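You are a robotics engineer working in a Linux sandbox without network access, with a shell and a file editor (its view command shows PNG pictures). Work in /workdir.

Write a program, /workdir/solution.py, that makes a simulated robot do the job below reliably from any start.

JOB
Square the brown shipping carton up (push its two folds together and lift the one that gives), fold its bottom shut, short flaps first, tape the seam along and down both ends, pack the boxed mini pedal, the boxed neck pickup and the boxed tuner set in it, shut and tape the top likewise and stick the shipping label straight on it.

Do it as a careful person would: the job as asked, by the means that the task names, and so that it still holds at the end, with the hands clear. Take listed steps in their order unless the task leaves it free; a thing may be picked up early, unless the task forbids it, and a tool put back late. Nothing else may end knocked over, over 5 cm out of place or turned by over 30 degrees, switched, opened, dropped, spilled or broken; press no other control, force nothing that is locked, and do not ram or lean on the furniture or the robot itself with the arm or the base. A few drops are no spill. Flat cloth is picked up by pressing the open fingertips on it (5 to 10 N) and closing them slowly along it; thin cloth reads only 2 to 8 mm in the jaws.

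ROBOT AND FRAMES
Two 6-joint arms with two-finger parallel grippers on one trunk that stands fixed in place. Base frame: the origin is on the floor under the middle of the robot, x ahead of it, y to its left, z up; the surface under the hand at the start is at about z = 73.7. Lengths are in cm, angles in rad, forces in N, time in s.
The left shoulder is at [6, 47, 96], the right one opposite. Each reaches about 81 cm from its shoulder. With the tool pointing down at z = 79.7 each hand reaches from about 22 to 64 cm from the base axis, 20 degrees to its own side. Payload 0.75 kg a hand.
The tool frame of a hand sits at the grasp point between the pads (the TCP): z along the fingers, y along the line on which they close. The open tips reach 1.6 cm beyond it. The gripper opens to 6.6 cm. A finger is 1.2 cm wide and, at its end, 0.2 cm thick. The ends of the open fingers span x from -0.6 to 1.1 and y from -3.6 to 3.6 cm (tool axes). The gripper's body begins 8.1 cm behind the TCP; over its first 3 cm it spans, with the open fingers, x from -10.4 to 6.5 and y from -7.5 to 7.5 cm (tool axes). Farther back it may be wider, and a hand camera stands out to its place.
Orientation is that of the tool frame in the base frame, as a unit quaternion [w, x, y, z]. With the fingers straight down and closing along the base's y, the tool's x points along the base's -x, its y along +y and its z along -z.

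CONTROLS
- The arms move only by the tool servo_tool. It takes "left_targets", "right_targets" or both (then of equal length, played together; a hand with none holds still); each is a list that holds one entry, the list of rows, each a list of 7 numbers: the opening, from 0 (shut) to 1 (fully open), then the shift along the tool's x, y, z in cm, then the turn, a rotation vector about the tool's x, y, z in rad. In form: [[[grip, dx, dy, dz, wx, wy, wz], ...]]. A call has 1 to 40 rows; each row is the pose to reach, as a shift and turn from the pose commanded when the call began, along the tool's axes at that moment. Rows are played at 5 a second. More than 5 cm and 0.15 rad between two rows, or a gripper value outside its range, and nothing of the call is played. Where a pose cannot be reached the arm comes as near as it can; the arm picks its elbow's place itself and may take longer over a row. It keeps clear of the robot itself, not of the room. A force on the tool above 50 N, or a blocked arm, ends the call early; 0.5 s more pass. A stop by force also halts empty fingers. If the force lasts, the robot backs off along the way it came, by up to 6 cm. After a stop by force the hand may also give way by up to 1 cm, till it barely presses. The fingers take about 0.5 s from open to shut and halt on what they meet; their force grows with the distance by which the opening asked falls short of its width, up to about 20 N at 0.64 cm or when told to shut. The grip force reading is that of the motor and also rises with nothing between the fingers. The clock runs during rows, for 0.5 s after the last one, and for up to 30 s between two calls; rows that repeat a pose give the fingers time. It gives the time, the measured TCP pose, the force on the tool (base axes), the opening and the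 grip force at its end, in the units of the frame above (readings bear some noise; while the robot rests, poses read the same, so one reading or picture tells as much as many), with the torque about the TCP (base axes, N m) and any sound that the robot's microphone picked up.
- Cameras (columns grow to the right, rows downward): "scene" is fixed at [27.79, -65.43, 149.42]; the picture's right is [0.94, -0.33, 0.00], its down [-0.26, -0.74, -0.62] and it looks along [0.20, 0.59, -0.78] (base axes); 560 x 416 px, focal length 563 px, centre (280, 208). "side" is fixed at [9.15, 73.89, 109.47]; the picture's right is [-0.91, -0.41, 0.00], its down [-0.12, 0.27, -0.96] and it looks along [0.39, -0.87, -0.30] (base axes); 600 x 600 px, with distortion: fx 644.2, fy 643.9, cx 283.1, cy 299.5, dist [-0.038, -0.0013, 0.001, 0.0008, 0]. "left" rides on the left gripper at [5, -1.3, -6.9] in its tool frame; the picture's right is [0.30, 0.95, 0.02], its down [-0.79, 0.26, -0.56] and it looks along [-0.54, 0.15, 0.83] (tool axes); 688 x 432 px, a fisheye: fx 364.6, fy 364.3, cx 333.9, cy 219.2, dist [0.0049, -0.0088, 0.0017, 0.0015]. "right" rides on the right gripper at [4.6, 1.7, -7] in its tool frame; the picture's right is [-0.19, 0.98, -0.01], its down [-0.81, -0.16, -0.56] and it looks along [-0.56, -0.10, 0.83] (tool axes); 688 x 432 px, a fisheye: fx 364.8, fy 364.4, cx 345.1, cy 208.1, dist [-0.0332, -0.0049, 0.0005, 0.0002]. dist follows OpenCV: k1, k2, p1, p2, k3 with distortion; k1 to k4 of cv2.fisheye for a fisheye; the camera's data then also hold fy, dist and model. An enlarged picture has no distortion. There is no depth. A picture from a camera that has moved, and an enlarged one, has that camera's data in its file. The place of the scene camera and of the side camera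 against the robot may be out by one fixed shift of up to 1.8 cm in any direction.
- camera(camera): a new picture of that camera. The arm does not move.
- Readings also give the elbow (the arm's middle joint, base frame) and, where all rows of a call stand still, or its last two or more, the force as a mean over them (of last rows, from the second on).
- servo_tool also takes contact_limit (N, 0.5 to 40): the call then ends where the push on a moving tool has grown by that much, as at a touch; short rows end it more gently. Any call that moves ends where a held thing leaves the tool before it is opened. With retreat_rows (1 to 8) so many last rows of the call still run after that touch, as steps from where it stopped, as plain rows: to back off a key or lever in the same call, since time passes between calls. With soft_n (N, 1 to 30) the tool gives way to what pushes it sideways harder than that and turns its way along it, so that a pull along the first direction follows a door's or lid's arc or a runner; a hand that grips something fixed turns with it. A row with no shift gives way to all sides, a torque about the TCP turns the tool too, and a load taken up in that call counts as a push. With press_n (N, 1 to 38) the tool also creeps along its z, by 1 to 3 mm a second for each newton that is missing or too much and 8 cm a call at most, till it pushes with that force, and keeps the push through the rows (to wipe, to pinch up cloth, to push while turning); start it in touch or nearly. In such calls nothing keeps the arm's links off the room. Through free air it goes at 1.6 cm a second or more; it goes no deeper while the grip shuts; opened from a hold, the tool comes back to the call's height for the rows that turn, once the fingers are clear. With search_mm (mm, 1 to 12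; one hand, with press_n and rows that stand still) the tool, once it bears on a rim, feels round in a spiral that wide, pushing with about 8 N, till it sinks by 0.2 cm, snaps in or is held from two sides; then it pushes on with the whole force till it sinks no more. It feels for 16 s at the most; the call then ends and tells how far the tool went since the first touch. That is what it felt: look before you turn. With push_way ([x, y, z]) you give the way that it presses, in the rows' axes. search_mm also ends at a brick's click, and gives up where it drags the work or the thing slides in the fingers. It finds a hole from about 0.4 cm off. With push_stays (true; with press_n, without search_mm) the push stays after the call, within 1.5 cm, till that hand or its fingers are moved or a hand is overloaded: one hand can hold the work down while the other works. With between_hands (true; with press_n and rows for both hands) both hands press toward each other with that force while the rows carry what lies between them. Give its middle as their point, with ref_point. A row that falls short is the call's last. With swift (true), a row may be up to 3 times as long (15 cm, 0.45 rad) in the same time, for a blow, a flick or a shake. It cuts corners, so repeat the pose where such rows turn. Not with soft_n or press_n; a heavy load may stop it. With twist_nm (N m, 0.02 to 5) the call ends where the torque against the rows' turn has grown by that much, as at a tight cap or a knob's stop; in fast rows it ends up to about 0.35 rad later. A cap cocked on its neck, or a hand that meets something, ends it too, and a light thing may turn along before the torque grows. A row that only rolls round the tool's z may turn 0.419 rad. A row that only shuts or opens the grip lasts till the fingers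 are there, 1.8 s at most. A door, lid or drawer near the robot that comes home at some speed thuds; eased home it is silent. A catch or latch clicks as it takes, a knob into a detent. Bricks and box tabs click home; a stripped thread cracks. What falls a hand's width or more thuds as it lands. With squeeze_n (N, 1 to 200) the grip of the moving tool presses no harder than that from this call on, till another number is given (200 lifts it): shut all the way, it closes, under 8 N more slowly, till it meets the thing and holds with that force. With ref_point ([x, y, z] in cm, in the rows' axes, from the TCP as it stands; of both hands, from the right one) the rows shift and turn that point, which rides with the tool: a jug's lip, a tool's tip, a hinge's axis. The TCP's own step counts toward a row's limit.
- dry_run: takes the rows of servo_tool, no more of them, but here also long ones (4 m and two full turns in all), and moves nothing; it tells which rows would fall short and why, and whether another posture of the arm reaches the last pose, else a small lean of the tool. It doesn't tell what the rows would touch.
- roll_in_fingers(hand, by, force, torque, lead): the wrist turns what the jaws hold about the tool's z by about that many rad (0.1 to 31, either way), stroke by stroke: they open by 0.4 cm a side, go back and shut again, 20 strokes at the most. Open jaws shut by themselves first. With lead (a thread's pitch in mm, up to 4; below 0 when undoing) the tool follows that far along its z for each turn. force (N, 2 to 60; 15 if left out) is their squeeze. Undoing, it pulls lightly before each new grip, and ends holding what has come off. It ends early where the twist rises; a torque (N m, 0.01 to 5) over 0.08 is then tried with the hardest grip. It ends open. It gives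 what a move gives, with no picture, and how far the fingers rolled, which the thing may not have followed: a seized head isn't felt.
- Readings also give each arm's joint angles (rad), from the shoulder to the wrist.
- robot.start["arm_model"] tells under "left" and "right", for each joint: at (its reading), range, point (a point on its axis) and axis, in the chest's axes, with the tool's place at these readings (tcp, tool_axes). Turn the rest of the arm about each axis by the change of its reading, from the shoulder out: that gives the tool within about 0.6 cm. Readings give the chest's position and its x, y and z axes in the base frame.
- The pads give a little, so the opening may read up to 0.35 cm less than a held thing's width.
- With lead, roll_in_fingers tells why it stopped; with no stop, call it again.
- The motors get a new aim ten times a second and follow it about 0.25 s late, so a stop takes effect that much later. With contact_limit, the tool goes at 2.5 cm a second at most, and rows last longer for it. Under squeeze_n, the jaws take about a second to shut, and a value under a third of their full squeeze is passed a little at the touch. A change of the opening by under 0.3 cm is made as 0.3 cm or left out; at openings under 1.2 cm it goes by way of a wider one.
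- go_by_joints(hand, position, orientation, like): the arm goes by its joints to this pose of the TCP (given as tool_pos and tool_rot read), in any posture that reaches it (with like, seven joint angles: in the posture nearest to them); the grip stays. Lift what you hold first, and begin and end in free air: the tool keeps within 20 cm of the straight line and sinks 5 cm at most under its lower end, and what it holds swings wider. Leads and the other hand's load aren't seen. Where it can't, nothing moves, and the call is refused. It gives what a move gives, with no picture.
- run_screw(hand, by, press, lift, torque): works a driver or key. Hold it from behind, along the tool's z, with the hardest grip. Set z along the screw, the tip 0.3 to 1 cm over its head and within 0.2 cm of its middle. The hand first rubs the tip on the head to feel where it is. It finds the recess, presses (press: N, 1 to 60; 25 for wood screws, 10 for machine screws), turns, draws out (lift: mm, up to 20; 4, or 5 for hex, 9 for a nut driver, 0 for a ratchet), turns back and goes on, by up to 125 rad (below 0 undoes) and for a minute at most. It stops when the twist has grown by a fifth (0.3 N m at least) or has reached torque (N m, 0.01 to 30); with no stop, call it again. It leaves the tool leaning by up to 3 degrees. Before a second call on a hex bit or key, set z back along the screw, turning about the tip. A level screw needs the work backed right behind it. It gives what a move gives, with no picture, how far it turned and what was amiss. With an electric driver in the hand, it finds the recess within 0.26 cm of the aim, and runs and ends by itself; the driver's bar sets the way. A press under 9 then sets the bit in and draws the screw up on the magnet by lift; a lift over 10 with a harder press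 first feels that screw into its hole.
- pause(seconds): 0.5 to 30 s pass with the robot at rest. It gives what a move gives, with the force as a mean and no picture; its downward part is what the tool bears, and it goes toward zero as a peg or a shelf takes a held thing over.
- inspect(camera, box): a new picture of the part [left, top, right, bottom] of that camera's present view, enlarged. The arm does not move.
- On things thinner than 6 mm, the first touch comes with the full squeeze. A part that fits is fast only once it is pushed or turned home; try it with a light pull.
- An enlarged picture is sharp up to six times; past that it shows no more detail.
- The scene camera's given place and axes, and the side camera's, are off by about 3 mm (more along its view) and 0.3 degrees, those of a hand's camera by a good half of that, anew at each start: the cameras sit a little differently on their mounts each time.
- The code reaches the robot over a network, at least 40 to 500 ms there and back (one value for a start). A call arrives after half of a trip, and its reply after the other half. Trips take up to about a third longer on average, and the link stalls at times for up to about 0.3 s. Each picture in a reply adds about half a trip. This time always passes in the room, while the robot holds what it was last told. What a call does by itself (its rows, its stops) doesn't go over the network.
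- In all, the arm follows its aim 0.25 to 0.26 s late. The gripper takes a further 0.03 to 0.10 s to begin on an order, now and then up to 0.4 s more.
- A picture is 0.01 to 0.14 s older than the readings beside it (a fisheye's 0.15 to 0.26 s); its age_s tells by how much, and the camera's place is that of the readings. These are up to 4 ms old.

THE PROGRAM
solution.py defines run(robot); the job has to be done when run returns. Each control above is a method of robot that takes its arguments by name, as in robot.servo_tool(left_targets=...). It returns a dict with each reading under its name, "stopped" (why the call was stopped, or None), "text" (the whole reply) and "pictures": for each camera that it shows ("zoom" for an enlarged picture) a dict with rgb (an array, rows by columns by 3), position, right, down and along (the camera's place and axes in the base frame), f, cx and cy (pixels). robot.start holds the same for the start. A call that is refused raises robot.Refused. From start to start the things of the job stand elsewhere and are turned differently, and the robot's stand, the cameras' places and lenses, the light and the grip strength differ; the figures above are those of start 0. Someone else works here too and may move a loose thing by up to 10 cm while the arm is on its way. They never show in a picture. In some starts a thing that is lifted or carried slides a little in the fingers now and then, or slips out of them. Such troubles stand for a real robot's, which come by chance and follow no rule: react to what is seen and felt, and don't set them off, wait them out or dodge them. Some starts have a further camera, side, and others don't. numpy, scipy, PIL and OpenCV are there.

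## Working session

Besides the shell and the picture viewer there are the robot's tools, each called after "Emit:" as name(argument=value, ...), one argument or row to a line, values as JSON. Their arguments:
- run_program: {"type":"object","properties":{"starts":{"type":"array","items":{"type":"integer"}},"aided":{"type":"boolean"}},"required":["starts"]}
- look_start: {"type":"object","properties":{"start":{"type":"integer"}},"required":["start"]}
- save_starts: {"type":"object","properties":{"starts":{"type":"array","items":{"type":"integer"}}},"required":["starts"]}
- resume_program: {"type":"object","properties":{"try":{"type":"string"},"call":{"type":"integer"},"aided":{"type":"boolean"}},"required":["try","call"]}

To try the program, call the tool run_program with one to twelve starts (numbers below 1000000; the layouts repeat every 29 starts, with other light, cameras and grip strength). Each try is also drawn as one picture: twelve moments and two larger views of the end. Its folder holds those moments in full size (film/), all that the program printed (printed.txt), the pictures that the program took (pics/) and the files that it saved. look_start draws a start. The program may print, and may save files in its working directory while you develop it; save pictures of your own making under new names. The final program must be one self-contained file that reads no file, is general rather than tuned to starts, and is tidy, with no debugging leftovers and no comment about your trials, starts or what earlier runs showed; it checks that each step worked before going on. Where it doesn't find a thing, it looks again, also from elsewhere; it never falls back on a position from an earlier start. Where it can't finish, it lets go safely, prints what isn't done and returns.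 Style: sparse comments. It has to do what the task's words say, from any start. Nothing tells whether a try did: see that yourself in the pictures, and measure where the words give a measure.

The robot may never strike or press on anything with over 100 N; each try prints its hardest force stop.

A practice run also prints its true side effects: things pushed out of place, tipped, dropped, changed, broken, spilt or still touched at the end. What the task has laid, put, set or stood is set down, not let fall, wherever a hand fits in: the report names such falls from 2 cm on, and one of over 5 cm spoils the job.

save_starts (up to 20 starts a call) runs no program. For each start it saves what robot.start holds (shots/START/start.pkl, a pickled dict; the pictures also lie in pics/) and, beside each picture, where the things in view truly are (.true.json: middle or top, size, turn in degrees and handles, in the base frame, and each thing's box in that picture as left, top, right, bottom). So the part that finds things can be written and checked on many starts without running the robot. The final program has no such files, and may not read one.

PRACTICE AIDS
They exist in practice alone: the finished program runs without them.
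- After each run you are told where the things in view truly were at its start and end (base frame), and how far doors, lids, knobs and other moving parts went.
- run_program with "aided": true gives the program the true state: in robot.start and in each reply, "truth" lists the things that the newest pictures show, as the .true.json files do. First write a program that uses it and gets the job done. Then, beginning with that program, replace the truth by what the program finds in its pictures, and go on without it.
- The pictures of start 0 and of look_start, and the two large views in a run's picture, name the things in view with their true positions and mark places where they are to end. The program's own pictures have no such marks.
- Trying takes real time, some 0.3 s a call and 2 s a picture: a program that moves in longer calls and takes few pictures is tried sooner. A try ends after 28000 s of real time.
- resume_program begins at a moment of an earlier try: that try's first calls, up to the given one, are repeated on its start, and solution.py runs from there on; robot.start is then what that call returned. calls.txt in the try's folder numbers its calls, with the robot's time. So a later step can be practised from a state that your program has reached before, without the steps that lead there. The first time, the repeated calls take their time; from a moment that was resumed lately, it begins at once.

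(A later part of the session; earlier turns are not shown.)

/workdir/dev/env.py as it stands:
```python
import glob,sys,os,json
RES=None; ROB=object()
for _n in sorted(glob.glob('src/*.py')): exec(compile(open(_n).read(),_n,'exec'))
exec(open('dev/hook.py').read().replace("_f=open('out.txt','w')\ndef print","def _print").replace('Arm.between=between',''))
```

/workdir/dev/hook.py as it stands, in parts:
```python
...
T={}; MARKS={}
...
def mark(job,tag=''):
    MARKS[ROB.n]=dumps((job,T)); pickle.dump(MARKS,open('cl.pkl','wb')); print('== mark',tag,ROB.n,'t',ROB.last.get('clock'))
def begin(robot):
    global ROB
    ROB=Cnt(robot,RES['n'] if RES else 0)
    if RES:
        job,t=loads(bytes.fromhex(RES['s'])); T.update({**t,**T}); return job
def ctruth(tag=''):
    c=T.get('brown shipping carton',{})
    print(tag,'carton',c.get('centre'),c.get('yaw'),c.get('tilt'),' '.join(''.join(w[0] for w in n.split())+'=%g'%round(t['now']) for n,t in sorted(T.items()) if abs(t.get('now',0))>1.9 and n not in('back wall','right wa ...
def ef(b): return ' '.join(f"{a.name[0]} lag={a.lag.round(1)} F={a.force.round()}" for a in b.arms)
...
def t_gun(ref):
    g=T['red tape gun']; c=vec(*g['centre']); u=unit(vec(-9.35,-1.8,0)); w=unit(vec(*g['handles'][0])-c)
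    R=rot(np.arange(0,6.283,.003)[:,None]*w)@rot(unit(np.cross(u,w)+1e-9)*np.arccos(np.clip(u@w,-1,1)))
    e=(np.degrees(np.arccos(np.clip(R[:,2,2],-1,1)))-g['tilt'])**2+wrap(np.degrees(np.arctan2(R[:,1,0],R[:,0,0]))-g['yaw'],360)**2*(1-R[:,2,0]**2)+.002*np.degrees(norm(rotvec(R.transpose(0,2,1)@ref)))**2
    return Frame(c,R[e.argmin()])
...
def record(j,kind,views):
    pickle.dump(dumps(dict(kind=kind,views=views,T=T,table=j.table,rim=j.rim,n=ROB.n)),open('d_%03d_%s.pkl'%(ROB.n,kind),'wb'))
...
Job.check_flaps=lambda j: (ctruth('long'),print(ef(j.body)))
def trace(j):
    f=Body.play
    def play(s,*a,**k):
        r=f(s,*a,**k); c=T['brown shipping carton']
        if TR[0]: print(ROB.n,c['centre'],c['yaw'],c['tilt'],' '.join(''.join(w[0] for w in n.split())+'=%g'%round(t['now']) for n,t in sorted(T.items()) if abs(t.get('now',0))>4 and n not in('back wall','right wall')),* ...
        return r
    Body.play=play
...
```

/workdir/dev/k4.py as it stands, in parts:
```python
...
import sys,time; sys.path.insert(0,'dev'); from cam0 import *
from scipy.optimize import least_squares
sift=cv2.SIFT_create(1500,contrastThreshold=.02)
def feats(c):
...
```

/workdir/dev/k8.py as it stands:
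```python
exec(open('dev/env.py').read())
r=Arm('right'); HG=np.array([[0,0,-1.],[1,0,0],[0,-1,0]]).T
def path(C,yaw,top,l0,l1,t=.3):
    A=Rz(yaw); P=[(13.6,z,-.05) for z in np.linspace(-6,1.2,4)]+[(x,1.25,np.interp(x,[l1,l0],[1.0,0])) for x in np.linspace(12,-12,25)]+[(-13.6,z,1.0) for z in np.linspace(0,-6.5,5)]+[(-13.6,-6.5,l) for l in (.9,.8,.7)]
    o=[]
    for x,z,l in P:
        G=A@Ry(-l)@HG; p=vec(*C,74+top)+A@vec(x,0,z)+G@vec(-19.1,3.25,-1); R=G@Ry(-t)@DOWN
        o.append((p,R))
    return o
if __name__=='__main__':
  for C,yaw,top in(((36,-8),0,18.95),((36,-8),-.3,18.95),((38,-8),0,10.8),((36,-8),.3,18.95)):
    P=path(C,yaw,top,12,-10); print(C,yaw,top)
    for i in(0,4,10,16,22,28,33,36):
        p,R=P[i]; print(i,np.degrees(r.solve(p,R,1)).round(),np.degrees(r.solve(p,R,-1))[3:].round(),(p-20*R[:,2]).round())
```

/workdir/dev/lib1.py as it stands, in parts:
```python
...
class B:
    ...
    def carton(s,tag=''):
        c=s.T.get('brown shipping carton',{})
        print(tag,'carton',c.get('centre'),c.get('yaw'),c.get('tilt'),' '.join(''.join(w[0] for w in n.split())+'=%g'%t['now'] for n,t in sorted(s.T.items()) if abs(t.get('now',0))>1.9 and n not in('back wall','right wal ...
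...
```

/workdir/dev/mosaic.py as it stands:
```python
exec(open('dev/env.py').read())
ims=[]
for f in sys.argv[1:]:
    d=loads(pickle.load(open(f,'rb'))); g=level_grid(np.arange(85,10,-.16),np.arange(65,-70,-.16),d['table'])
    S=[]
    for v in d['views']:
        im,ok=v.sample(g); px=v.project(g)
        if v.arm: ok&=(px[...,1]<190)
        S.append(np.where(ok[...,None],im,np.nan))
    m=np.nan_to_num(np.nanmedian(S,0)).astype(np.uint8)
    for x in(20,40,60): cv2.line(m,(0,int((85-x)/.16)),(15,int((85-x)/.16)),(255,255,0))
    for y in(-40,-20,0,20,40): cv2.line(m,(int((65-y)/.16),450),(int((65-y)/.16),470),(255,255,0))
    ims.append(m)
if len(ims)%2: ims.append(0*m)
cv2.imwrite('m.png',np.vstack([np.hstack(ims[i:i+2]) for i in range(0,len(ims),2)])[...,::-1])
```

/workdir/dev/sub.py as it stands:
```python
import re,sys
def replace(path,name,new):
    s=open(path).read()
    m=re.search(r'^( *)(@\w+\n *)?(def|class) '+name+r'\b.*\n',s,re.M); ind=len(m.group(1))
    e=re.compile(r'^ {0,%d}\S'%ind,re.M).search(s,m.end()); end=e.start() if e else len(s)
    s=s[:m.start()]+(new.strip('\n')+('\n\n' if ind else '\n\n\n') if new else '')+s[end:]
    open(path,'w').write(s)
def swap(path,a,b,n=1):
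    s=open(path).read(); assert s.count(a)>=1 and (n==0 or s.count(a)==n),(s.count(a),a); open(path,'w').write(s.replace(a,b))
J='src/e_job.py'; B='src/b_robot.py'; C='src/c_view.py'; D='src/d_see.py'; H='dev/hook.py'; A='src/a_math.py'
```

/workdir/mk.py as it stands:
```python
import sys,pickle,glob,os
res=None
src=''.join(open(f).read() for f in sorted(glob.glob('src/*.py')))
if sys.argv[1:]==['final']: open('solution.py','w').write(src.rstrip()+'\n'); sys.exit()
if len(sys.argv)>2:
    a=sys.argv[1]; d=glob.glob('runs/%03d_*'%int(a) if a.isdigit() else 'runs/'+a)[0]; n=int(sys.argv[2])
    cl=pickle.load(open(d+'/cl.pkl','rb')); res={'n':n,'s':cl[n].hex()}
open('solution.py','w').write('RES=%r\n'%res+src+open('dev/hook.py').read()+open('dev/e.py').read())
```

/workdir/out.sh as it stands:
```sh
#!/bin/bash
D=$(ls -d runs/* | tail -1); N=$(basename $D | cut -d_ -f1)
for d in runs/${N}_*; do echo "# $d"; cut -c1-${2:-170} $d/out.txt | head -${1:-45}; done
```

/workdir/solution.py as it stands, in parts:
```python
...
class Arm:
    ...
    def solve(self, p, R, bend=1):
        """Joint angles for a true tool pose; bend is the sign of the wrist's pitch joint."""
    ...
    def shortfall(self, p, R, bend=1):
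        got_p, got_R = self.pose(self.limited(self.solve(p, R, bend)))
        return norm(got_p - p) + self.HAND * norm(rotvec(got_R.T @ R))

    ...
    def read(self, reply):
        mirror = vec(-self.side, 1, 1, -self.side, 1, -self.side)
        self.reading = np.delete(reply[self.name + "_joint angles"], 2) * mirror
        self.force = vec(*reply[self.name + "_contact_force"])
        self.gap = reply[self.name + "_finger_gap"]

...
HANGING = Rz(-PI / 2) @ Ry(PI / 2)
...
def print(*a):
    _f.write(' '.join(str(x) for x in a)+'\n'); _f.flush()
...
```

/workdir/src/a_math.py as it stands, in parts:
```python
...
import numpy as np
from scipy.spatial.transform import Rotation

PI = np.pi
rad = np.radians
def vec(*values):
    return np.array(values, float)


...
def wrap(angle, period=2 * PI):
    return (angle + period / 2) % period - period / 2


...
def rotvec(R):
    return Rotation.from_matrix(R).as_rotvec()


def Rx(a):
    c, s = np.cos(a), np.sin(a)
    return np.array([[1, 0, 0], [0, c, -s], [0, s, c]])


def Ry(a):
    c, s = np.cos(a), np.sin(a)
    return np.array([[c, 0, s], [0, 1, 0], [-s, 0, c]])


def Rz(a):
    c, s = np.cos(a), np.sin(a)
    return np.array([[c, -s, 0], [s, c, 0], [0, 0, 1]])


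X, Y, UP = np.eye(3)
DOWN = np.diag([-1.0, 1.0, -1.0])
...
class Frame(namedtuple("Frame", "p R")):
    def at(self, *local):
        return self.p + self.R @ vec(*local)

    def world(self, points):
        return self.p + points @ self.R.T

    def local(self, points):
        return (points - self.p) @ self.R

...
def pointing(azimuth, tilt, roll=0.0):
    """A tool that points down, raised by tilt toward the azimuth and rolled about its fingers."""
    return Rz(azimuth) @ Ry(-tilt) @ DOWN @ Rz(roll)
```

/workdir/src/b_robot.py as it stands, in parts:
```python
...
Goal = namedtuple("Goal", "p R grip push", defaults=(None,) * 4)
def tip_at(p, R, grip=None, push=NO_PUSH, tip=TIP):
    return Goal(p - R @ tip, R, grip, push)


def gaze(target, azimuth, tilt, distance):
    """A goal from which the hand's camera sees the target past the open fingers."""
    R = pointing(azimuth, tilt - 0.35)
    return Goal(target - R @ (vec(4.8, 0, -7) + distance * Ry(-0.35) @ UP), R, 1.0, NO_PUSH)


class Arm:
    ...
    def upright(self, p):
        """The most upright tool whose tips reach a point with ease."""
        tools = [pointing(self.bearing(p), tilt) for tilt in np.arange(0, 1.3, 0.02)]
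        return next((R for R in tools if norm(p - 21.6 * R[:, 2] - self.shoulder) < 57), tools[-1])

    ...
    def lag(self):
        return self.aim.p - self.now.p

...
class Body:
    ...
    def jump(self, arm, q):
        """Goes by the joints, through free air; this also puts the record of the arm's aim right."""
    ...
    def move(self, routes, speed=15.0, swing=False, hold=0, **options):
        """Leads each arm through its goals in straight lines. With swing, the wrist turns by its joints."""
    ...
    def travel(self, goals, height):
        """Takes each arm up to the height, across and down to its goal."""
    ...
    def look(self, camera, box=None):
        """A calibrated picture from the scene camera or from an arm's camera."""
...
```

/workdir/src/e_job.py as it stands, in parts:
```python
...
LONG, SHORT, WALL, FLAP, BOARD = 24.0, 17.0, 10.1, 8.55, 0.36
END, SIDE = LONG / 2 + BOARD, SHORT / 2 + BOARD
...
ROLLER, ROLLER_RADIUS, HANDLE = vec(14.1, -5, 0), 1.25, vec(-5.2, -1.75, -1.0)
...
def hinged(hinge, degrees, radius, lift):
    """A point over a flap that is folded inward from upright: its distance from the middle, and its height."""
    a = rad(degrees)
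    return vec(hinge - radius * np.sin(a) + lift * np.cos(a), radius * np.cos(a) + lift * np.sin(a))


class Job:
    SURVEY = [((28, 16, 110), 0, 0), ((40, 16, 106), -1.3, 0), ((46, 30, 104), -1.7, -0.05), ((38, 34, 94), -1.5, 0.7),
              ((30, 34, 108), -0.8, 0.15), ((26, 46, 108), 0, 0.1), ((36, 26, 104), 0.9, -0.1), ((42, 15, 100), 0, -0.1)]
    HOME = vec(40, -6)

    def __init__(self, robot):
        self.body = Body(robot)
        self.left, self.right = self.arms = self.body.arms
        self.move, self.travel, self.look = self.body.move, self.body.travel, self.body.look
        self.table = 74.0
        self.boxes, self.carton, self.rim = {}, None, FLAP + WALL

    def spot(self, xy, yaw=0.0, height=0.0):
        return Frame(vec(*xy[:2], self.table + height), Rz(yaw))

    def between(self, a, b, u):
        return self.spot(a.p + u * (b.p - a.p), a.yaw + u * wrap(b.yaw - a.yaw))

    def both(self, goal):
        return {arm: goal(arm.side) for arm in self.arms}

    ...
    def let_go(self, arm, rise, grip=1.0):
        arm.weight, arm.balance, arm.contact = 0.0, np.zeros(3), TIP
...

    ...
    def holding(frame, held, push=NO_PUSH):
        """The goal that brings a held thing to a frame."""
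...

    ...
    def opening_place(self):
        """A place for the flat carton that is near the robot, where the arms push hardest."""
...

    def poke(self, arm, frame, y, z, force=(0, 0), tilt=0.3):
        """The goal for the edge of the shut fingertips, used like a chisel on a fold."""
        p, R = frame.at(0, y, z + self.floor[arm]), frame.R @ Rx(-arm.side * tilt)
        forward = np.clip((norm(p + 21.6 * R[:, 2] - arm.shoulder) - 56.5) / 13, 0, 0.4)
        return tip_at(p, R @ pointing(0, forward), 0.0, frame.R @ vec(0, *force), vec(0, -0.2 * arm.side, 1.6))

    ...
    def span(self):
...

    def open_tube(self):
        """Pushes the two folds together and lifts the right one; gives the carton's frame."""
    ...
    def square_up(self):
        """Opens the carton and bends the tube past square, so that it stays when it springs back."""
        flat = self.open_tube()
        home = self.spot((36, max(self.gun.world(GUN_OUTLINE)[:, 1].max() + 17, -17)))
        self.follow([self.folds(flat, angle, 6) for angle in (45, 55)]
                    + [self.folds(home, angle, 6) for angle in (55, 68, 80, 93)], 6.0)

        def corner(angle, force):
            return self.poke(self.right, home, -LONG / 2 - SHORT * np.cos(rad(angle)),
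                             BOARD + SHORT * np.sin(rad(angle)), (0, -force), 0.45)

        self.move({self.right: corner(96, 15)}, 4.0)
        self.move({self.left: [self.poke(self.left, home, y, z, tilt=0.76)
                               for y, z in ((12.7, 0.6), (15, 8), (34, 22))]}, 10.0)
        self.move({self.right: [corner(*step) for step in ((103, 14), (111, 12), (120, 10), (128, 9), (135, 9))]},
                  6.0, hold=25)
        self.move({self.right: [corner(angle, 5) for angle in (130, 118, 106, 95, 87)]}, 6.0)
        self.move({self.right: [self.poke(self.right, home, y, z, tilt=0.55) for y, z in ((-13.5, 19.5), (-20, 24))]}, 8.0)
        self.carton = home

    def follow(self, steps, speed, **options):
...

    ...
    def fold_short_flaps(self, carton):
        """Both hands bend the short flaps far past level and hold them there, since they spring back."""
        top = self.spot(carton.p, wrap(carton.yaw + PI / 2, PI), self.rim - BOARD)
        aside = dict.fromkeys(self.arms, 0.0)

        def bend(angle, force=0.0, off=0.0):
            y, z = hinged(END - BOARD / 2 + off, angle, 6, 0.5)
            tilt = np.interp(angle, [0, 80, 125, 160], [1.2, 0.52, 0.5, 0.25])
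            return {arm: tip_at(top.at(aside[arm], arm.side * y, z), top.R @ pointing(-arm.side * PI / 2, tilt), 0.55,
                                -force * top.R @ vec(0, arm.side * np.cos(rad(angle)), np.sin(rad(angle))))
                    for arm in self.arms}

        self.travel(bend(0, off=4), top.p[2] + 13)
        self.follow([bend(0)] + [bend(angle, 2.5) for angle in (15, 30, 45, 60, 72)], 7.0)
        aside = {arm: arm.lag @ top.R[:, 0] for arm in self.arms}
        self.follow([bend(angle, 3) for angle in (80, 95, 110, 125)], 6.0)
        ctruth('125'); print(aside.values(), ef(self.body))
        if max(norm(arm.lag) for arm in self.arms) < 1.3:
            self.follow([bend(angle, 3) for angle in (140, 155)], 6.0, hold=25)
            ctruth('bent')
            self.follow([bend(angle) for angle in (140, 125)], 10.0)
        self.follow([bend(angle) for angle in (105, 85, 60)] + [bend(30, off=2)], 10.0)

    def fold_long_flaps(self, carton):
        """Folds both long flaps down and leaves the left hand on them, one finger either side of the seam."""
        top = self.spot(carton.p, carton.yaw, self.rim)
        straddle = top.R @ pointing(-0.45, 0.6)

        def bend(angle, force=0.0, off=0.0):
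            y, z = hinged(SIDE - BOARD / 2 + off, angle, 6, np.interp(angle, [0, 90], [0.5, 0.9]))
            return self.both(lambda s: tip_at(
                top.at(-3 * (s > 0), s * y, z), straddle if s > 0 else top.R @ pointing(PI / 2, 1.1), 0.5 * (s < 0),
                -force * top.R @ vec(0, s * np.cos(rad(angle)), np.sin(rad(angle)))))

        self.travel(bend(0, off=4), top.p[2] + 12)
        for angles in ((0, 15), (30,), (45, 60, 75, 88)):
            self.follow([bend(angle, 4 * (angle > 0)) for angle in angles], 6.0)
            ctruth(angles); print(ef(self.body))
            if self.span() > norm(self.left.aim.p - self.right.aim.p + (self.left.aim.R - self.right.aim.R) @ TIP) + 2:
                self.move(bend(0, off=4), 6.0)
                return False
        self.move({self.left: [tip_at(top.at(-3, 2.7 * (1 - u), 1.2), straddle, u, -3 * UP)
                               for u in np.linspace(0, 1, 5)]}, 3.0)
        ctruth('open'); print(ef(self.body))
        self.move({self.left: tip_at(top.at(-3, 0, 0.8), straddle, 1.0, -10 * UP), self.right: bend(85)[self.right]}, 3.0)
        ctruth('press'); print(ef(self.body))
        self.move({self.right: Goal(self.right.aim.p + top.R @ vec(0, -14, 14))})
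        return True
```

Emit:
resume_program(
  try="056_start14",
  call=62,
  aided=true,
)

```text
start 14: the program ran to its end; ended at 304 s after 92 calls; force stops 0; side effects: ship box back bottom is still touched; ship box front bottom is still touched; picture: runs/057_start14/film.png
truly, at the start (base frame, cm): brown shipping carton middle [44.8, -11.0, 74.2], turned -71.0 degrees; boxed mini pedal middle [30.3, 27.1, 76.1], turned 102.0 degrees; brown shipping carton inside top [40.6, -12.4, 82.8], turned -71.0 degrees; boxed neck pickup middle [41.3, 17.6, 75.8], turned -89.0 degrees; boxed tuner set middle [31.8, 7.5, 75.9], turned -101.0 degrees; shipping label middle [51.9, 20.9, 81.5], turned -85.0 degrees; brown shipping carton left bottom flap middle [35.2, -10.5, 74.9], turned to 0.0 degrees (shut 90.0, open 0.0); brown shipping carton front bottom flap middle [35.9, -14.0, 74.2], turned to 0.0 degrees (shut 90.0, open 0.0); brown shipping carton left wall middle [43.7, -7.7, 74.9], turned to 2.0 degrees (shut 90.0, open 0.0); brown shipping carton back bottom flap middle [41.3, -30.1, 75.2], turned to 0.0 degrees (shut 90.0, open 0.0); label feeder middle [54.5, 21.2, 77.7], turned -85.0 degrees; brown shipping carton back wall middle [50.2, -27.1, 75.2], turned to 178.0 degrees (shut 90.0, open 0.0); brown shipping carton left top flap middle [52.2, -4.8, 74.9], turned to 0.0 degrees (shut 90.0, open 0.0); brown shipping carton right bottom flap middle [42.8, -33.3, 74.5], turned to -0.0 degrees (shut 90.0, open 0.0); brown shipping carton front top flap middle [53.7, -8.0, 74.2], turned to 0.0 degrees (shut 90.0, open 0.0); power plug middle [38.9, 39.2, 74.6], turned -126.0 degrees
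truly, at the end (base frame, cm): brown shipping carton middle [37.6, -17.1, 87.4], turned -15.0 degrees; boxed mini pedal middle [30.3, 27.1, 76.1], turned 102.0 degrees; brown shipping carton inside top [39.8, -8.7, 92.0], turned -15.0 degrees; boxed neck pickup middle [40.3, 26.1, 75.8], turned -90.0 degrees; boxed tuner set middle [40.4, 35.8, 76.4], turned 0.0 degrees; shipping label middle [51.9, 20.9, 81.5], turned -85.0 degrees; brown shipping carton back bottom flap middle [41.1, -4.6, 92.6], turned to 90.1 degrees (shut 90.0, open 0.0); brown shipping carton left bottom flap middle [32.3, -6.8, 92.2], turned to 90.3 degrees (shut 90.0, open 0.0); brown shipping carton front bottom flap middle [38.6, -13.0, 92.8], turned to 86.3 degrees (shut 90.0, open 0.0); brown shipping carton back wall middle [42.2, -0.3, 87.6], turned to 90.9 degrees (shut 90.0, open 0.0); brown shipping carton right bottom flap middle [47.5, -10.7, 92.2], turned to 89.8 degrees (shut 90.0, open 0.0); brown shipping carton left wall middle [28.1, -5.6, 87.5], turned to 89.1 degrees (shut 90.0, open 0.0); brown shipping carton right wall middle [51.7, -11.8, 87.5], turned to 89.1 degrees (shut 90.0, open 0.0); brown shipping carton back top flap middle [42.3, -0.1, 78.3], turned to -0.9 degrees (shut 90.0, open 0.0); brown shipping carton left top flap middle [28.1, -5.4, 78.5], turned to 0.0 degrees (shut 90.0, open 0.0); brown shipping carton front top flap middle [37.9, -15.9, 78.2], turned to 14.7 degrees (shut 90.0, open 0.0)
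truly, parts that move: brown shipping carton left bottom flap turns from 90 (shut) to 0 (open) degrees: 0 at the start, 0 to 152.1 on the way, 90.3 at the end; brown shipping carton front bottom flap turns from 90 (shut) to 0 (open) degrees: 0 at the start, -1.1 to 89.5 on the way, 86.3 at the end; brown shipping carton left wall turns from 90 (shut) to 0 (open) degrees: 2 at the start, 2 to 135 on the way, 89.1 at the end; brown shipping carton back bottom flap turns from 90 (shut) to 0 (open) degrees: 0 at the start, 0 to 90.1 on the way, 90.1 at the end; brown shipping carton back wall turns from 90 (shut) to 0 (open) degrees: 178 at the start, 45 to 178 on the way, 90.9 at the end; brown shipping carton left top flap turns from 90 (shut) to 0 (open) degrees: 0 at the start, 0 to 0 on the way, 0 at the end; brown shipping carton right bottom flap turns from 90 (shut) to 0 (open) degrees: -0 at the start, -0 to 150.3 on the way, 89.8 at the end; brown shipping carton front top flap turns from 90 (shut) to 0 (open) degrees: 0 at the start, 0 to 15.1 on the way, 14.7 at the end
```

```bash
cd /workdir && ./out.sh 70 170
```

```text
# runs/057_start14
  CLIP 63 left 1.1 [-0.94  0.98  0.31 -0.03  1.76  0.25]
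68 [([0.14, 13.43, 2.1], [-0.2, 0.0, -0.2]), ([0.64, -29.75, 3.19], [-0.3, -0.9, -1.2])]
69 [([0.11, 13.37, 0.85], [-0.1, 0.1, -0.2]), ([0.89, -29.06, 1.92], [-0.4, -1.6, -1.3])]
70 [([0.1, 13.35, 0.7], [-0.1, 0.1, -0.3]), ([0.93, -28.95, 1.68], [-0.3, -1.7, -1.2])]
71 [([0.09, 13.39, 0.49], [-0.1, 0.1, -0.2]), ([1.0, -28.87, 1.57], [-0.4, -1.8, -1.3])]
72 [([0.1, 13.39, 0.34], [-0.1, 0.1, -0.3]), ([1.02, -28.87, 1.47], [-0.4, -1.8, -1.4])]
73 [([0.09, 13.44, 0.07], [-0.1, 0.0, -0.2]), ([1.21, -28.88, 1.23], [-0.6, -1.9, -1.4])]
74 [([0.15, 13.42, -0.13], [-0.2, 0.0, -0.2]), ([1.17, -28.87, 1.13], [-0.5, -1.9, -1.5])]
75 [([0.16, 13.4, -0.12], [-0.2, 0.0, -0.4]), ([1.2, -28.79, 1.03], [-0.6, -2.0, -1.6])]
76 [([0.16, 13.4, -0.12], [-0.2, 0.0, -0.6]), ([1.27, -28.75, 0.76], [-0.6, -2.0, -1.5])]
77 [([0.16, 13.4, -0.12], [-0.2, 0.0, -0.6]), ([1.38, -28.69, 0.76], [-0.7, -2.1, -1.7])]
78 [([0.16, 13.4, -0.12], [-0.2, 0.0, -0.6]), ([1.37, -28.65, 0.66], [-0.7, -2.2, -1.8])]
seat 78 False 42.08 [0.0, 0.0]
  CLIP 80 left 1.1 [-0.94  0.98  0.31 -0.03  1.76  0.25]
seat 96 True 41.42 [-0.48, 0.33]
== mark square 108 t 201.2
lying carton [36.0, -17.4, 74.2] -91.0 0 lw=88
== mark stand 118 t 225.8
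open carton [31.8, -6.0, 87.6] -89.0 90 lw=89
125 carton [31.6, -5.9, 87.6] -89.0 90 lbf=126 lw=89 rbf=129
dict_values([np.float64(-0.4823954098289335), np.float64(-0.513716004207277)]) l lag=[ 0.1  0.1 -0.2] F=[ 2. -4.  7.] r lag=[ 0.  -0.2 -0.1] F=[1. 3. 6.]
bent carton [31.5, -6.0, 87.6] -89.0 90 lbf=152 lw=89 rbf=150
== mark short 130 t 258.1
half carton [31.6, -5.9, 87.6] -89.0 90 lbf=90 lw=89 rbf=89
== mark swivel 142 t 281.8
half carton [38.0, -15.0, 87.6] -15.0 90 lbf=90 lw=88 rbf=89
(0, 15) carton [38.2, -14.8, 87.6] -15.0 90 bbf=13 fbf=12 lbf=90 lw=88 rbf=89
l lag=[-0.1 -0.2  0. ] F=[-5. 15. -2.] r lag=[-0.1  0.1  0.2] F=[ -8. -12.   2.]
(30,) carton [38.2, -14.8, 87.6] -15.0 90 bbf=24 fbf=24 lbf=90 lw=88 rbf=89
l lag=[-0.2 -0.3 -0.1] F=[-7. 18. -1.] r lag=[-0.3  0.4  0.1] F=[ -7. -12.   3.]
(45, 60, 75, 88) carton [38.1, -15.2, 87.6] -15.0 90 bbf=84 fbf=89 ftf=3 lbf=90 lw=88 rbf=90
l lag=[-0.1 -0.1 -0.1] F=[-0.  1.  8.] r lag=[-0.1 -0.2 -0.1] F=[-6. -4.  6.]
open carton [37.5, -17.1, 87.4] -15.0 89 bbf=86 fbf=90 ftf=15 lbf=90 lw=89 rbf=90
l lag=[-0.9 -0.7  0.1] F=[-4. 13.  2.] r lag=[-0.1 -0.2  0.1] F=[-4. -4.  5.]
press carton [37.6, -17.0, 87.4] -15.0 89 bbf=90 fbf=87 ftf=14 lbf=90 lw=89 rbf=90
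l lag=[-0.7 -0.5  0.3] F=[ 2. -2. 15.] r lag=[-0.  -0.2 -0. ] F=[ 0.  0. -5.]
 carton [37.6, -17.1, 87.4] -15.0 89 bbf=90 fbf=86 ftf=15 lbf=90 lw=89 rbf=90
== mark long 154 t 304.3
```

```bash
cd /workdir && python3 - <<'E'
src=open('dev/k8.py').read().split('if __name__')[0]; exec(src)
print(np.allclose(HG,HANGING))
for C,yaw,top in(((40,-6),-.25,18.95),((42,-8),-.25,10.8),((42,-10),-.5,10.8),((40,-10),0,18.95)):
    P=path(C,yaw,top,12,-10); print(C,yaw,top)
    for i in(0,4,8,12,16,20,24,28,33,36):
        p,R=P[i]; print(i,np.degrees(r.solve(p,R,1)).round(),np.degrees(r.solve(p,R,-1))[3:].round(),(p-20*R[:,2]).round(),round(r.shortfall(p,R,1),1),round(r.shortfall(p,R,-1),1))
E
ls runs/0[23]*/out.txt | tail -3; sed -n '/^def run/,$p' runs/035_start2/solution.py | cut -c1-260; cut -c1-200 runs/035_start2/out.txt | head -30
```

```text
True
(40, -6) -0.25 18.95
0 [22. 33. 69. 77. 53. 91.] [-103.  -53.  -89.] [ 53. -28. 112.] 0.0 0.0
4 [ 24.  26.  66.  70.  53. 101.] [-110.  -53.  -79.] [ 50. -27. 119.] 0.0 0.0
8 [31. 13. 86. 74. 41. 85.] [-106.  -41.  -95.] [ 42. -25. 119.] 0.0 0.0
12 [ 41.   3. 101.  81.  28.  70.] [ -99.  -28. -110.] [ 34. -23. 119.] 0.0 0.0
16 [ 53.  -4. 111. 101.  13.  43.] [ -79.  -13. -137.] [ 26. -21. 117.] 0.0 0.0
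20 [  67.   -6.  119. -163.   10.  -59.] [ 17. -10. 121.] [ 18. -19. 115.] 0.0 0.0
24 [  81.   -4.  122. -131.   25.  -96.] [ 49. -25.  84.] [ 11. -17. 112.] 0.0 0.0
28 [  91.   -1.  122. -122.   36. -106.] [ 58. -36.  74.] [  5. -16. 110.] 0.0 0.0
33 [  94.   10.  127. -132.   47.  -89.] [ 48. -47.  91.] [  4. -15. 103.] 0.0 0.0
36 [  84.    1.  126. -139.   30.  -74.] [ 41. -30. 106.] [  9. -17. 108.] 0.0 0.0
(42, -8) -0.25 10.8
0 [19. 41. 71. 84. 54. 78.] [ -96.  -54. -102.] [ 55. -30. 104.] 0.0 0.0
4 [21. 31. 74. 79. 53. 84.] [-101.  -53.  -96.] [ 52. -29. 111.] 0.0 0.0
8 [28. 18. 94. 89. 43. 64.] [ -91.  -43. -116.] [ 44. -27. 111.] 0.0 0.0
12 [ 36.   9. 109. 105.  33.  41.] [ -75.  -33. -139.] [ 36. -25. 111.] 0.0 0.0
16 [ 48.   3. 121. 134.  25.   6.] [ -46.  -25. -174.] [ 28. -23. 109.] 0.0 0.1
20 [ 62.   1. 129. 175.  27. -39.] [ -5. -27. 141.] [ 20. -21. 107.] 0.7 0.0
24 [  77.    3.  133. -156.   38.  -70.] [ 24. -38. 110.] [ 13. -19. 104.] 0.0 0.0
28 [  88.    7.  132. -142.   46.  -82.] [ 38. -46.  98.] [  7. -18. 102.] 0.0 0.0
33 [  91.   22.  133. -145.   59.  -73.] [ 35. -59. 107.] [  6. -17.  95.] 0.0 0.0
36 [  80.   11.  134. -158.   44.  -54.] [ 22. -44. 126.] [ 11. -19. 100.] 0.0 0.0
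(42, -10) -0.5 10.8
0 [16. 28. 94. 98. 44. 64.] [ -82.  -44. -116.] [ 49. -35. 104.] 0.0 0.0
4 [19. 19. 94. 90. 40. 75.] [ -90.  -40. -105.] [ 47. -33. 111.] 0.0 0.0
8 [ 28.  10. 107. 103.  29.  55.] [ -77.  -29. -125.] [ 39. -29. 111.] 0.0 0.0
12 [ 41.   4. 116. 133.  19.  19.] [ -47.  -19. -161.] [ 32. -25. 111.] 0.0 0.0
16 [  55.    2.  122. -173.   19.  -39.] [  7. -19. 141.] [ 24. -21. 109.] 0.0 0.0
20 [  69.    5.  124. -141.   31.  -74.] [ 39. -31. 106.] [ 17. -17. 107.] 0.0 0.0
24 [  82.   11.  121. -127.   44.  -90.] [ 53. -44.  90.] [ 11. -14. 104.] 0.0 0.0
28 [  90.   17.  117. -119.   51.  -98.] [ 61. -51.  82.] [  6. -11. 102.] 0.0 0.0
33 [  92.   29.  116. -124.   58.  -87.] [ 56. -58.  93.] [  4. -10.  95.] 0.0 0.0
36 [  84.   18.  122. -131.   46.  -71.] [ 49. -46. 109.] [  9. -13. 100.] 0.0 0.0
(40, -10) 0 18.95
0 [20. 45. 47. 73. 71. 96.] [-107.  -71.  -84.] [ 58. -28. 112.] 0.0 0.0
4 [ 21.  37.  47.  70.  72. 102.] [-110.  -72.  -78.] [ 55. -28. 119.] 0.0 0.0
8 [25. 18. 78. 74. 61. 81.] [-106.  -61.  -99.] [ 47. -28. 119.] 0.0 0.0
12 [30.  4. 99. 80. 52. 64.] [-100.  -52. -116.] [ 38. -28. 119.] 0.0 0.0
16 [ 38.  -8. 116.  88.  41.  47.] [ -92.  -41. -133.] [ 30. -28. 117.] 0.0 0.0
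20 [ 50. -17. 129. 105.  29.  24.] [ -75.  -29. -156.] [ 22. -28. 115.] 0.0 0.0
24 [ 66. -23. 140. 149.  19. -26.] [-31. -19. 154.] [ 14. -28. 112.] 0.0 0.0
28 [  82.  -24.  145. -163.   23.  -73.] [ 17. -23. 107.] [  9. -28. 110.] 0.0 0.0
33 [  87.  -10.  153. -164.   44.  -68.] [ 16. -44. 112.] [  7. -28. 103.] 0.0 0.0
36 [ 70. -18. 146. 161.  27. -27.] [-19. -27. 153.] [ 13. -28. 108.] 0.0 0.0
runs/039_start0/out.txt
runs/039_start16/out.txt
runs/039_start2/out.txt
def run(robot):
    b=B(robot); z0=73.7; tip=V(.25,0,1.6)
    for t,x,h in((0,-5,.25),(.4,-4.5,.45),(.6,-5,.6),(.8,-6,.7),(-.35,-7,.4)):
        b.go(right=([42,-45,97],DOWN,.7),free=True); b.cam('right')
        g=b.T['red tape gun']; G=Rz(rad(g['yaw'])); gc=V(*g['centre'][:2],z0); R=G@Ry(-t)@DOWN; b.Gref=R.T@G
        P=gc+G@V(x,-1.75,h)-R@tip
        b.go(right=[(P+V(0,0,8),R,.7),(P+V(0,0,1),R,.7)],step=2.5)
        b.settle(right=(P+V(0,0,.5),R)); b.settle(right=(P,R)); print(t,x,b.mp('right')-P)
        b.go(right=(None,None,0),hold=3); gun(b,'grip')
        b.go(right=(b.p['right']+V(0,0,17),),step=1.5,hold=5); gun(b,'up'); b.cam('right')
        b.go(right=(b.p['right']-V(0,0,17),),step=1.5); b.go(right=(None,None,.7),hold=2); b.go(right=(b.p['right']+V(0,0,8),))
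0 -5 [-0.04  0.1   0.02]
grip roller [ 62.13 -51.32  76.7 ] gx [ 0.99  0.16 -0.  ] grip at [-4.71 -1.89 -1.12] slip [ 0. -0.  1.] F [-5.2, 1.1, 4.2] gap 2.33
up roller [ 61.06 -51.96  86.21] gx [ 0.94  0.15 -0.29] grip at [-4.68 -1.9  -0.85] slip [-2. 15.  1.] F [1.0, 0.2, -12.7] gap 2.24
  STOP stopped in row 9 (right hand): the force on the tool passed its limit at 50 N (the readings are from
  STOP stopped in row 2 (right hand): the force on the tool passed its limit at 54 N (the readings are from
0.4 -4.5 [ 3.33 -0.38  4.42]
grip roller [ 65.77 -50.44  76.7 ] gx [ 0.97  0.23 -0.  ] grip at [-4.8  -1.91  3.67] slip [-3.  7.  4.] F [1.1, 0.1, 2.3] gap 0.0
up roller [ 65.79 -50.29  76.7 ] gx [ 0.97  0.24 -0.  ] grip at [-5.38 -1.91 19.32] slip [-3.  5.  2.] F [0.5, -0.7, -7.0] gap 0.0
  STOP stopped in row 2 (right hand): the force on the tool passed its limit at 52 N (the readings are from
  STOP stopped in row 2 (right hand): the force on the tool passed its limit at 50 N (the readings are from
0.6 -5 [ 2.33 -0.36  4.01]
grip roller [ 68.27 -50.14  76.7 ] gx [ 0.97  0.23 -0.  ] grip at [-5.82 -2.35  3.34] slip [-1.  6.  4.] F [-2.3, 0.7, 3.6] gap 0.0
up roller [ 68.05 -50.28  76.7 ] gx [ 0.98  0.22 -0.  ] grip at [-6.03 -2.44 18.87] slip [-1.  4.  4.] F [1.0, 0.1, -7.3] gap 0.0
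  STOP stopped in row 2 (right hand): the force on the tool passed its limit at 50 N (the readings are from
0.8 -6 [ 0.51 -0.22  0.78]
grip roller [ 66.75 -47.6   78.55] gx [0.96 0.28 0.1 ] grip at [-5.95 -3.78 -0.04] slip [-2. -5. -4.] F [2.8, 0.9, 11.9] gap 2.24
up roller [ 64.93 -48.04  90.15] gx [ 0.96  0.27 -0.01] grip at [-5.22 -3.43  0.66] slip [-2. -2. -3.] F [1.3, 0.2, -11.5] gap 2.24
-0.35 -7 [0.12 0.03 0.03]
grip roller [ 66.56 -46.84  76.7 ] gx [ 0.95  0.32 -0.  ] grip at [-6.2  -1.34 -1.2 ] slip [ 0.  1. -2.] F [-5.8, 0.0, 4.8] gap 2.27
up roller [ 65.33 -46.27  86.38] gx [ 0.9   0.34 -0.27] grip at [-6.16 -1.42 -1.07] slip [11. 13. -1.] F [1.3, -0.6, -11.3] gap 2.2
```

```bash
cd /workdir && python3 dev/mosaic.py runs/056_*/d_027_survey.pkl runs/040_start0/d_027_survey.pkl
```

```text
/workdir/dev/mosaic.py:10: RuntimeWarning: All-NaN slice encountered
  m=np.nan_to_num(np.nanmedian(S,0)).astype(np.uint8)
```

View /workdir/m.png

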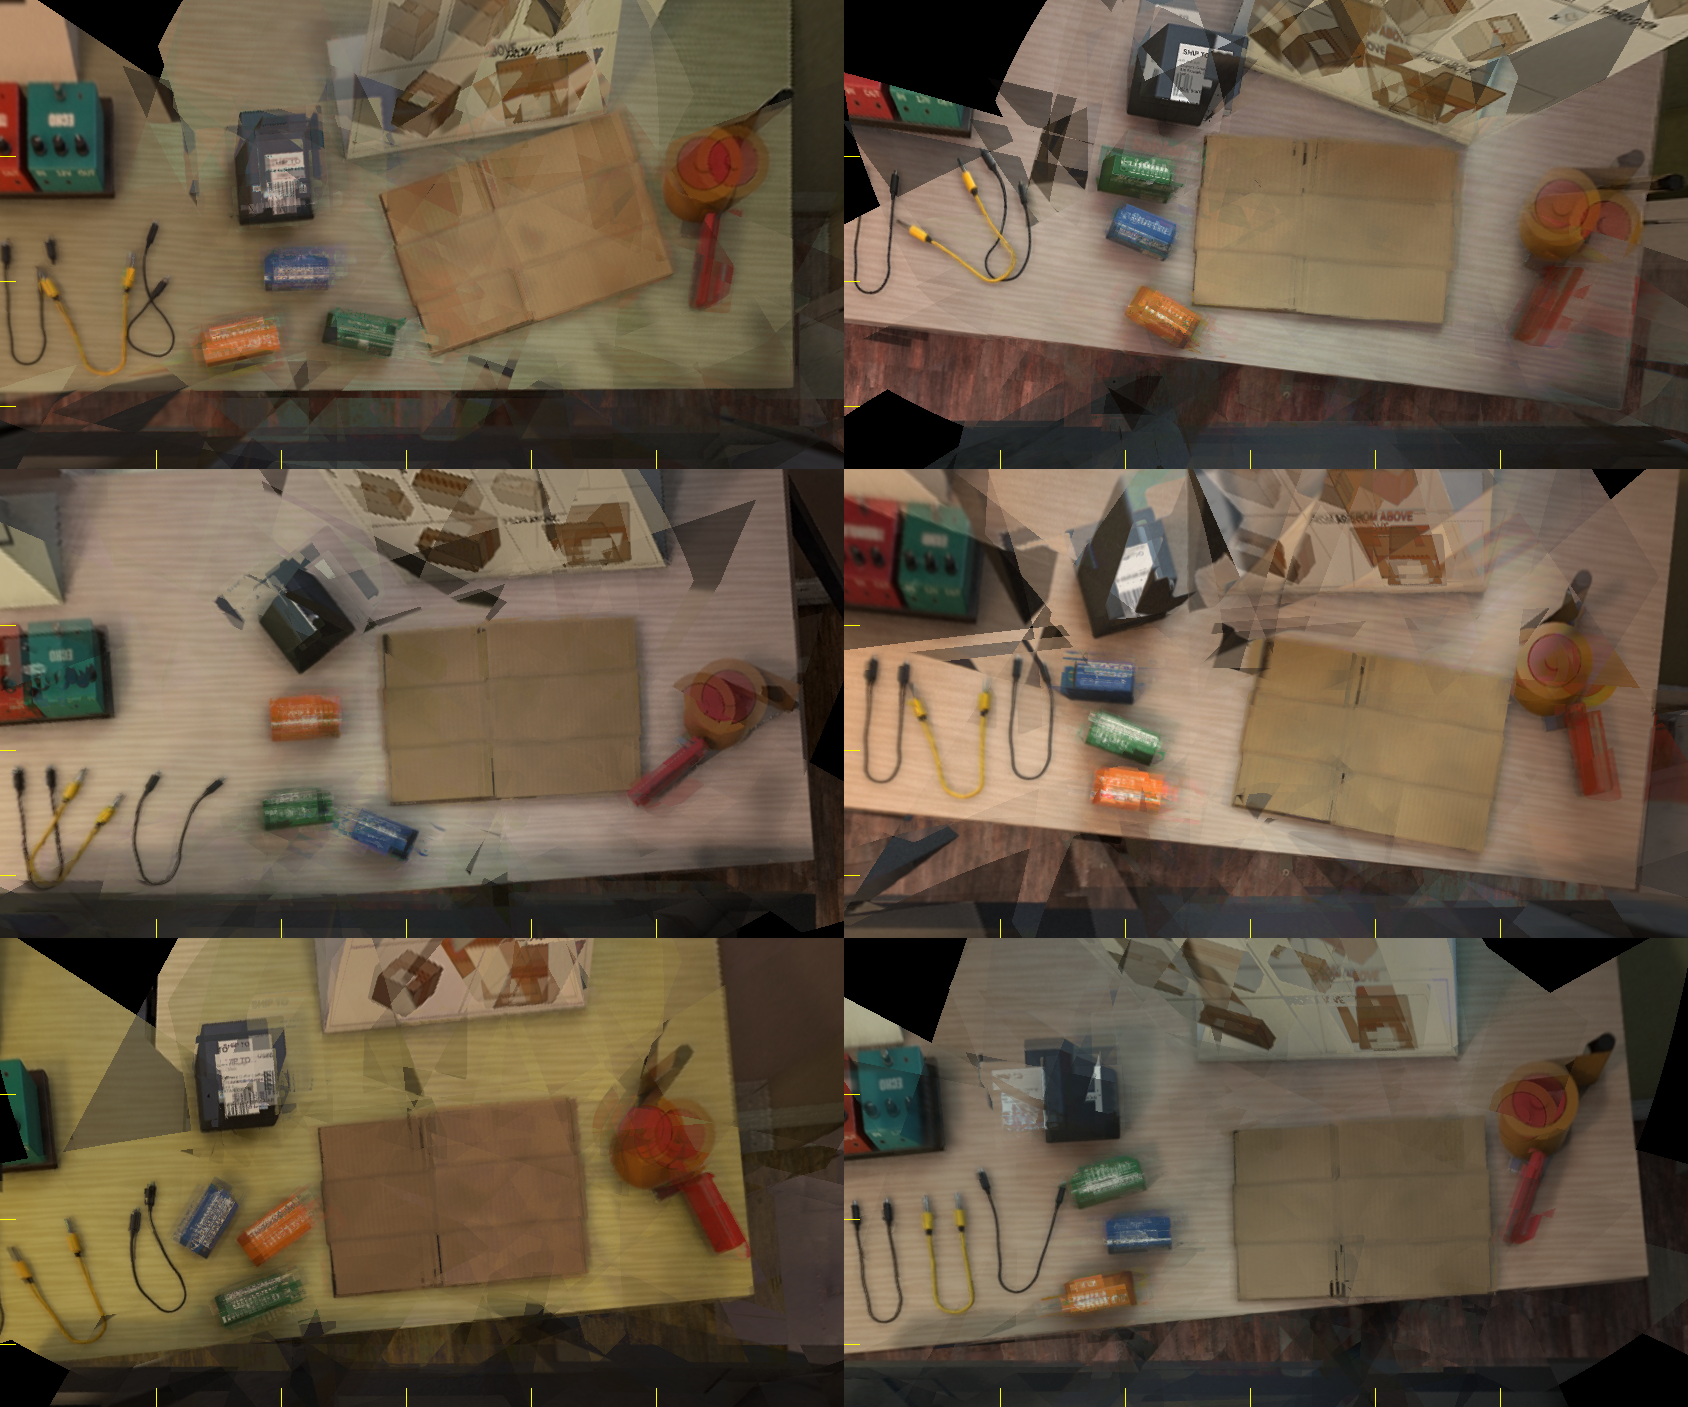

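```bash
cd /workdir && python3 - <<'E'
exec(open('dev/sub.py').read())
swap(A,'from scipy.spatial','from scipy.optimize import least_squares\nfrom scipy.spatial')
swap(J,'''    def poke(self''','''    def drag(self, flat, target):
        """Presses both hands on the flat carton and slides it."""
        def press(u, z, force):
            places = self.both(lambda s: self.between(flat, target, u).at(0, 9 * s, z - 0.2 * s))
            return {arm: tip_at(p, arm.upright(p), 0.0, -force * UP) for arm, p in places.items()}

        self.travel(press(0, 3, 0), self.table + 12)
        self.follow([press(0, 1.2, 0)] + [press(u, 1.1, 3) for u in np.linspace(0, 1, 5)] + [press(1, 4, 0)], 6.0)
        self.carton = target

    def poke(self''')
swap(J,'''        flat = self.open_tube()
''','''        self.drag(self.see_flat(), self.opening_place())
        flat = self.open_tube()
''')
swap(J,'''        ctruth('125'); print(aside.values(), ef(self.body))
''','')
swap(J,'''            ctruth('bent')
''','')
swap(J,'HOME = vec(40, -6)','HOME = vec(41, -6)')
replace(J,'fold_long_flaps','''
    def fold_long_flaps(self, carton):
        """Folds both long flaps at once, so that the carton does not slide."""
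        top = self.spot(carton.p, carton.yaw, self.rim)

        def bend(angle, force=0.0, off=0.0):
            y, z = hinged(SIDE - BOARD / 2 + off, angle, 6, np.interp(angle, [0, 90], [0.5, 0.9]))
            return self.both(lambda s: tip_at(top.at(0, s * y, z), top.R @ pointing(-s * PI / 2, 1.1), 0.5,
                                              -force * top.R @ vec(0, s * np.cos(rad(angle)), np.sin(rad(angle)))))

        self.travel(bend(0, off=4), top.p[2] + 12)
        self.follow([bend(0), bend(15, 4), bend(32, 4)], 6.0)
        free = self.span() < 15.2
        if free:
            self.follow([bend(angle, 4) for angle in (45, 60, 75, 88)], 6.0, hold=20)
            self.follow([bend(angle) for angle in (70, 50)], 10.0)
        self.follow([bend(25), bend(0, off=4)], 10.0)
        return free

    # ------------------------------------------------------------ tape

    def carry_gun(self, start, end):
        """Takes the gun between two attitudes, each given as its handle's place, its heading and its dip."""
        route = []
        for x, y, z, heading, dip in np.linspace(start, end, 7):
            R = Rz(heading) @ Ry(dip)
            route.append(self.holding(Frame(vec(x, y, self.table + z) - R @ HANDLE, R), self.held_gun))
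        return self.move({self.right: route}, 12.0)

    def gun_attitudes(self):
        x, y, _ = self.gun.world(HANDLE)
        return vec(x, y, 20, self.gun.yaw, 0.2), vec(50, -34, 31, -1.9, PI / 2)

    def take_gun(self):
        arm, gun = self.right, self.see_gun()
        goal = tip_at(gun.at(-5, -1.75, -2.7), gun.R @ pointing(0, 0.22), 0.7, tip=vec(0.25, 0, 1.6))
        self.travel({arm: goal._replace(p=goal.p + 6 * UP)}, self.table + 14)
        self.move({arm: goal._replace(p=goal.p + arm.lag)}, 6.0)
        self.move({arm: Goal(grip=0.0)}, hold=4, squeeze_n=200)
        arm.weight, arm.balance = 4.0, vec(-8, 0, 1)
        self.move({arm: Goal(goal.p + 17 * UP)}, 8.0)
        self.see_held_gun()
        self.carry_gun(*self.gun_attitudes())

    def put_gun_back(self):
        arm = self.right
        self.carry_gun(*self.gun_attitudes()[::-1])
        for rise in (6, 1.5, 0):
            self.see_held_gun()
            self.move({arm: self.holding(self.gun._replace(p=self.gun.p + rise * UP), self.held_gun)}, 6.0)
        self.let_go(arm, 10, 0.8)

    def rolling(self, top, x, z, lean, force=(0, 0), sway=0.0):
        """The goal that has the gun's roller at x and z in the plane of the seam."""
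        R = top.R @ Rx(-sway) @ Ry(-lean) @ HANGING
        return self.holding(Frame(top.at(x, 0, z) - R @ ROLLER, R), self.held_gun, top.R @ vec(force[0], 0, force[1]))

    def flip_wrist(self, top, x, z):
        """The wrist runs out of turn halfway along the seam. Gives the lean and the joint angles at which it is straight."""
        def joints(angles):
            return self.right.solve(*self.rolling(top, x, z, angles[0], sway=angles[1])[:2])

        def crook(angles):
            q = joints(angles)
            return q[4] * vec(np.cos(q[3]), np.sin(q[3]))

        angles = least_squares(crook, [0.25, 0.2]).x
        return angles[0], joints(angles)

    def tape(self, carton):
        """Runs one strip up the far wall, along the seam and down the near wall, and cuts it there."""
        arm, top, r = self.right, self.spot(carton.p, carton.yaw, self.rim + BOARD), ROLLER_RADIUS

        def roll(*steps, speed=4.0):
            self.see_held_gun()
            arm.contact = self.held_gun.world(ROLLER)
            done = self.move({arm: [self.rolling(top, *step) for step in steps]}, speed)
            tape_report(self, top, steps[-1])
            return done

        def press(x, y, azimuth, tilt, grip):
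            R = top.R @ pointing(azimuth, tilt)
            self.travel({self.left: tip_at(top.at(x, y, 7), R, grip)}, top.p[2] + 8)
            self.move({self.left: [tip_at(top.at(x, y, 1.0), R, grip, -4 * UP), tip_at(top.at(x, y, 0.8 * np.sin(tilt)), R, grip, -11 * UP)]}, 5.0)

        press(-3, 0, -0.3, 0.6, 1.0)
        self.see_held_gun()
        self.travel({arm: self.rolling(top, END + r + 1.5, 3, 0)}, top.p[2] + 22)
        roll((END + r + 1, -5.6, 0))
        roll((END + r, -5.6, -0.03), (END + r, -5.6, -0.03, (-5, 0)))
        roll((END + r, 0, -0.03, (-5, 0)))
        roll((END + 0.7 * r, 0.7 * r, 0, (-4, -4)), (END, r, 0, (0, -6)), (9, r, 0.05, (0, -6)))
        roll((4.5, r, 0.05, (0, -6)))
        press(6, 5, -1.3, 1.1, 0.4)
        roll((-1, r, 0.1, (0, -6)))
        lean, straight = self.flip_wrist(top, -7, r + 1.5)
        roll((-7, r, lean - 0.15, (0, -6)))
        roll((-7, r + 1.5, lean - 0.15))
        lean, straight = self.flip_wrist(top, -7, r + 1.5)
        after = arm.solve(*self.rolling(top, -7, r + 1.5, lean + 0.15)[:2], bend=-1)
        print(arm.q, straight, after); mark(self, 'flip')
        for turn in (arm.q[3], after[3]):
            self.body.jump(arm, np.r_[straight[:3], turn, 0, wrap(straight[3] + straight[5] - turn)])
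            tape_report(self, top, 'flip')
        self.body.jump(arm, after)
        tape_report(self, top, 'flip')
        roll((-6.5, r, lean + 0.17), (-6.5, r, lean + 0.17, (0, -6)))
        roll((-11, r, lean + 0.2, (0, -6)))
        roll((-11.5, r, 1.0, (0, -5)))
        roll((-END, r, 1.0, (0, -5)), (-END - 0.7 * r, 0.7 * r, 1.0, (3.5, -3.5)), (-END - r, 0, 1.0, (5, 0)))
        roll((-END - r, -3, 1.0, (5, 0)))
        roll((-END - r, -6.3, 1.0, (5, 0)))
        mark(self, 'cut')
        for lean in (0.85, 0.75, 0.65):
            roll((-END - r, -6.3, lean, (5, 0)))
        roll((-END - r - 2, -6, 0.8), (-END - r - 3, 4, 0.8))
''')
swap(H,'''def trace(j):''','''def d_gun(j):
    g=j.gun; j.travel({j.right:gaze(g.p,g.yaw*.5,.15,30)},j.table+26); j.move({j.right:Goal()},hold=1); record(j,'gun',[j.look(j.right),j.look('scene')]); return t_gun(g.R)
def d_held(j):
    record(j,'held',[j.look(j.right)]+([j.look('scene'),j.look(j.left)] if MORE[0] else [])); n=j.right.now; g=t_gun(n.R@DOWN@Ry(.3)); j.held_gun=Frame((g.p-n.p)@n.R,n.R.T@g.R)
MORE=[0]
def tape_report(j,top,s):
    j.look(j.right); n=j.right.now; g=t_gun(n.R@DOWN@Ry(.3)); c=T['brown shipping carton']
    print(ROB.n,s if isinstance(s,str) else np.round(s[:3],2),'at',top.local(g.world(ROLLER)).round(1),'slip',np.degrees(rotvec((n.R@DOWN@Ry(.3)).T@g.R)).round(),'lag',(j.right.lag@top.R).round(1),c['centre'],c['yaw'],c['tilt'],[round(T[k+(' bottom' if j.rim>15 else ' top')+' flap']['now']) for k in('front','back')],j.body.heard.replace('heard: ','')); j.body.heard=''
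Job.see_gun=d_gun; Job.see_held_gun=d_held
def trace(j):''')
E
cat > dev/e.py <<'E'
def run(robot):
  try:
    j=begin(robot)
    c=j.see_carton('half'); print(j.fold_long_flaps(j.spot(c.p,wrap(c.yaw,PI)))); ctruth()
    c=j.see_carton('folded'); mark(j,'long')
    j.take_gun(); mark(j,'gun')
    j.tape(j.spot(c.p,wrap(c.yaw,PI))); mark(j,'tape')
  except Exception: print(traceback.format_exc()[-300:])
E
python3 mk.py 057_start14 142
```

```text
(no output)
```

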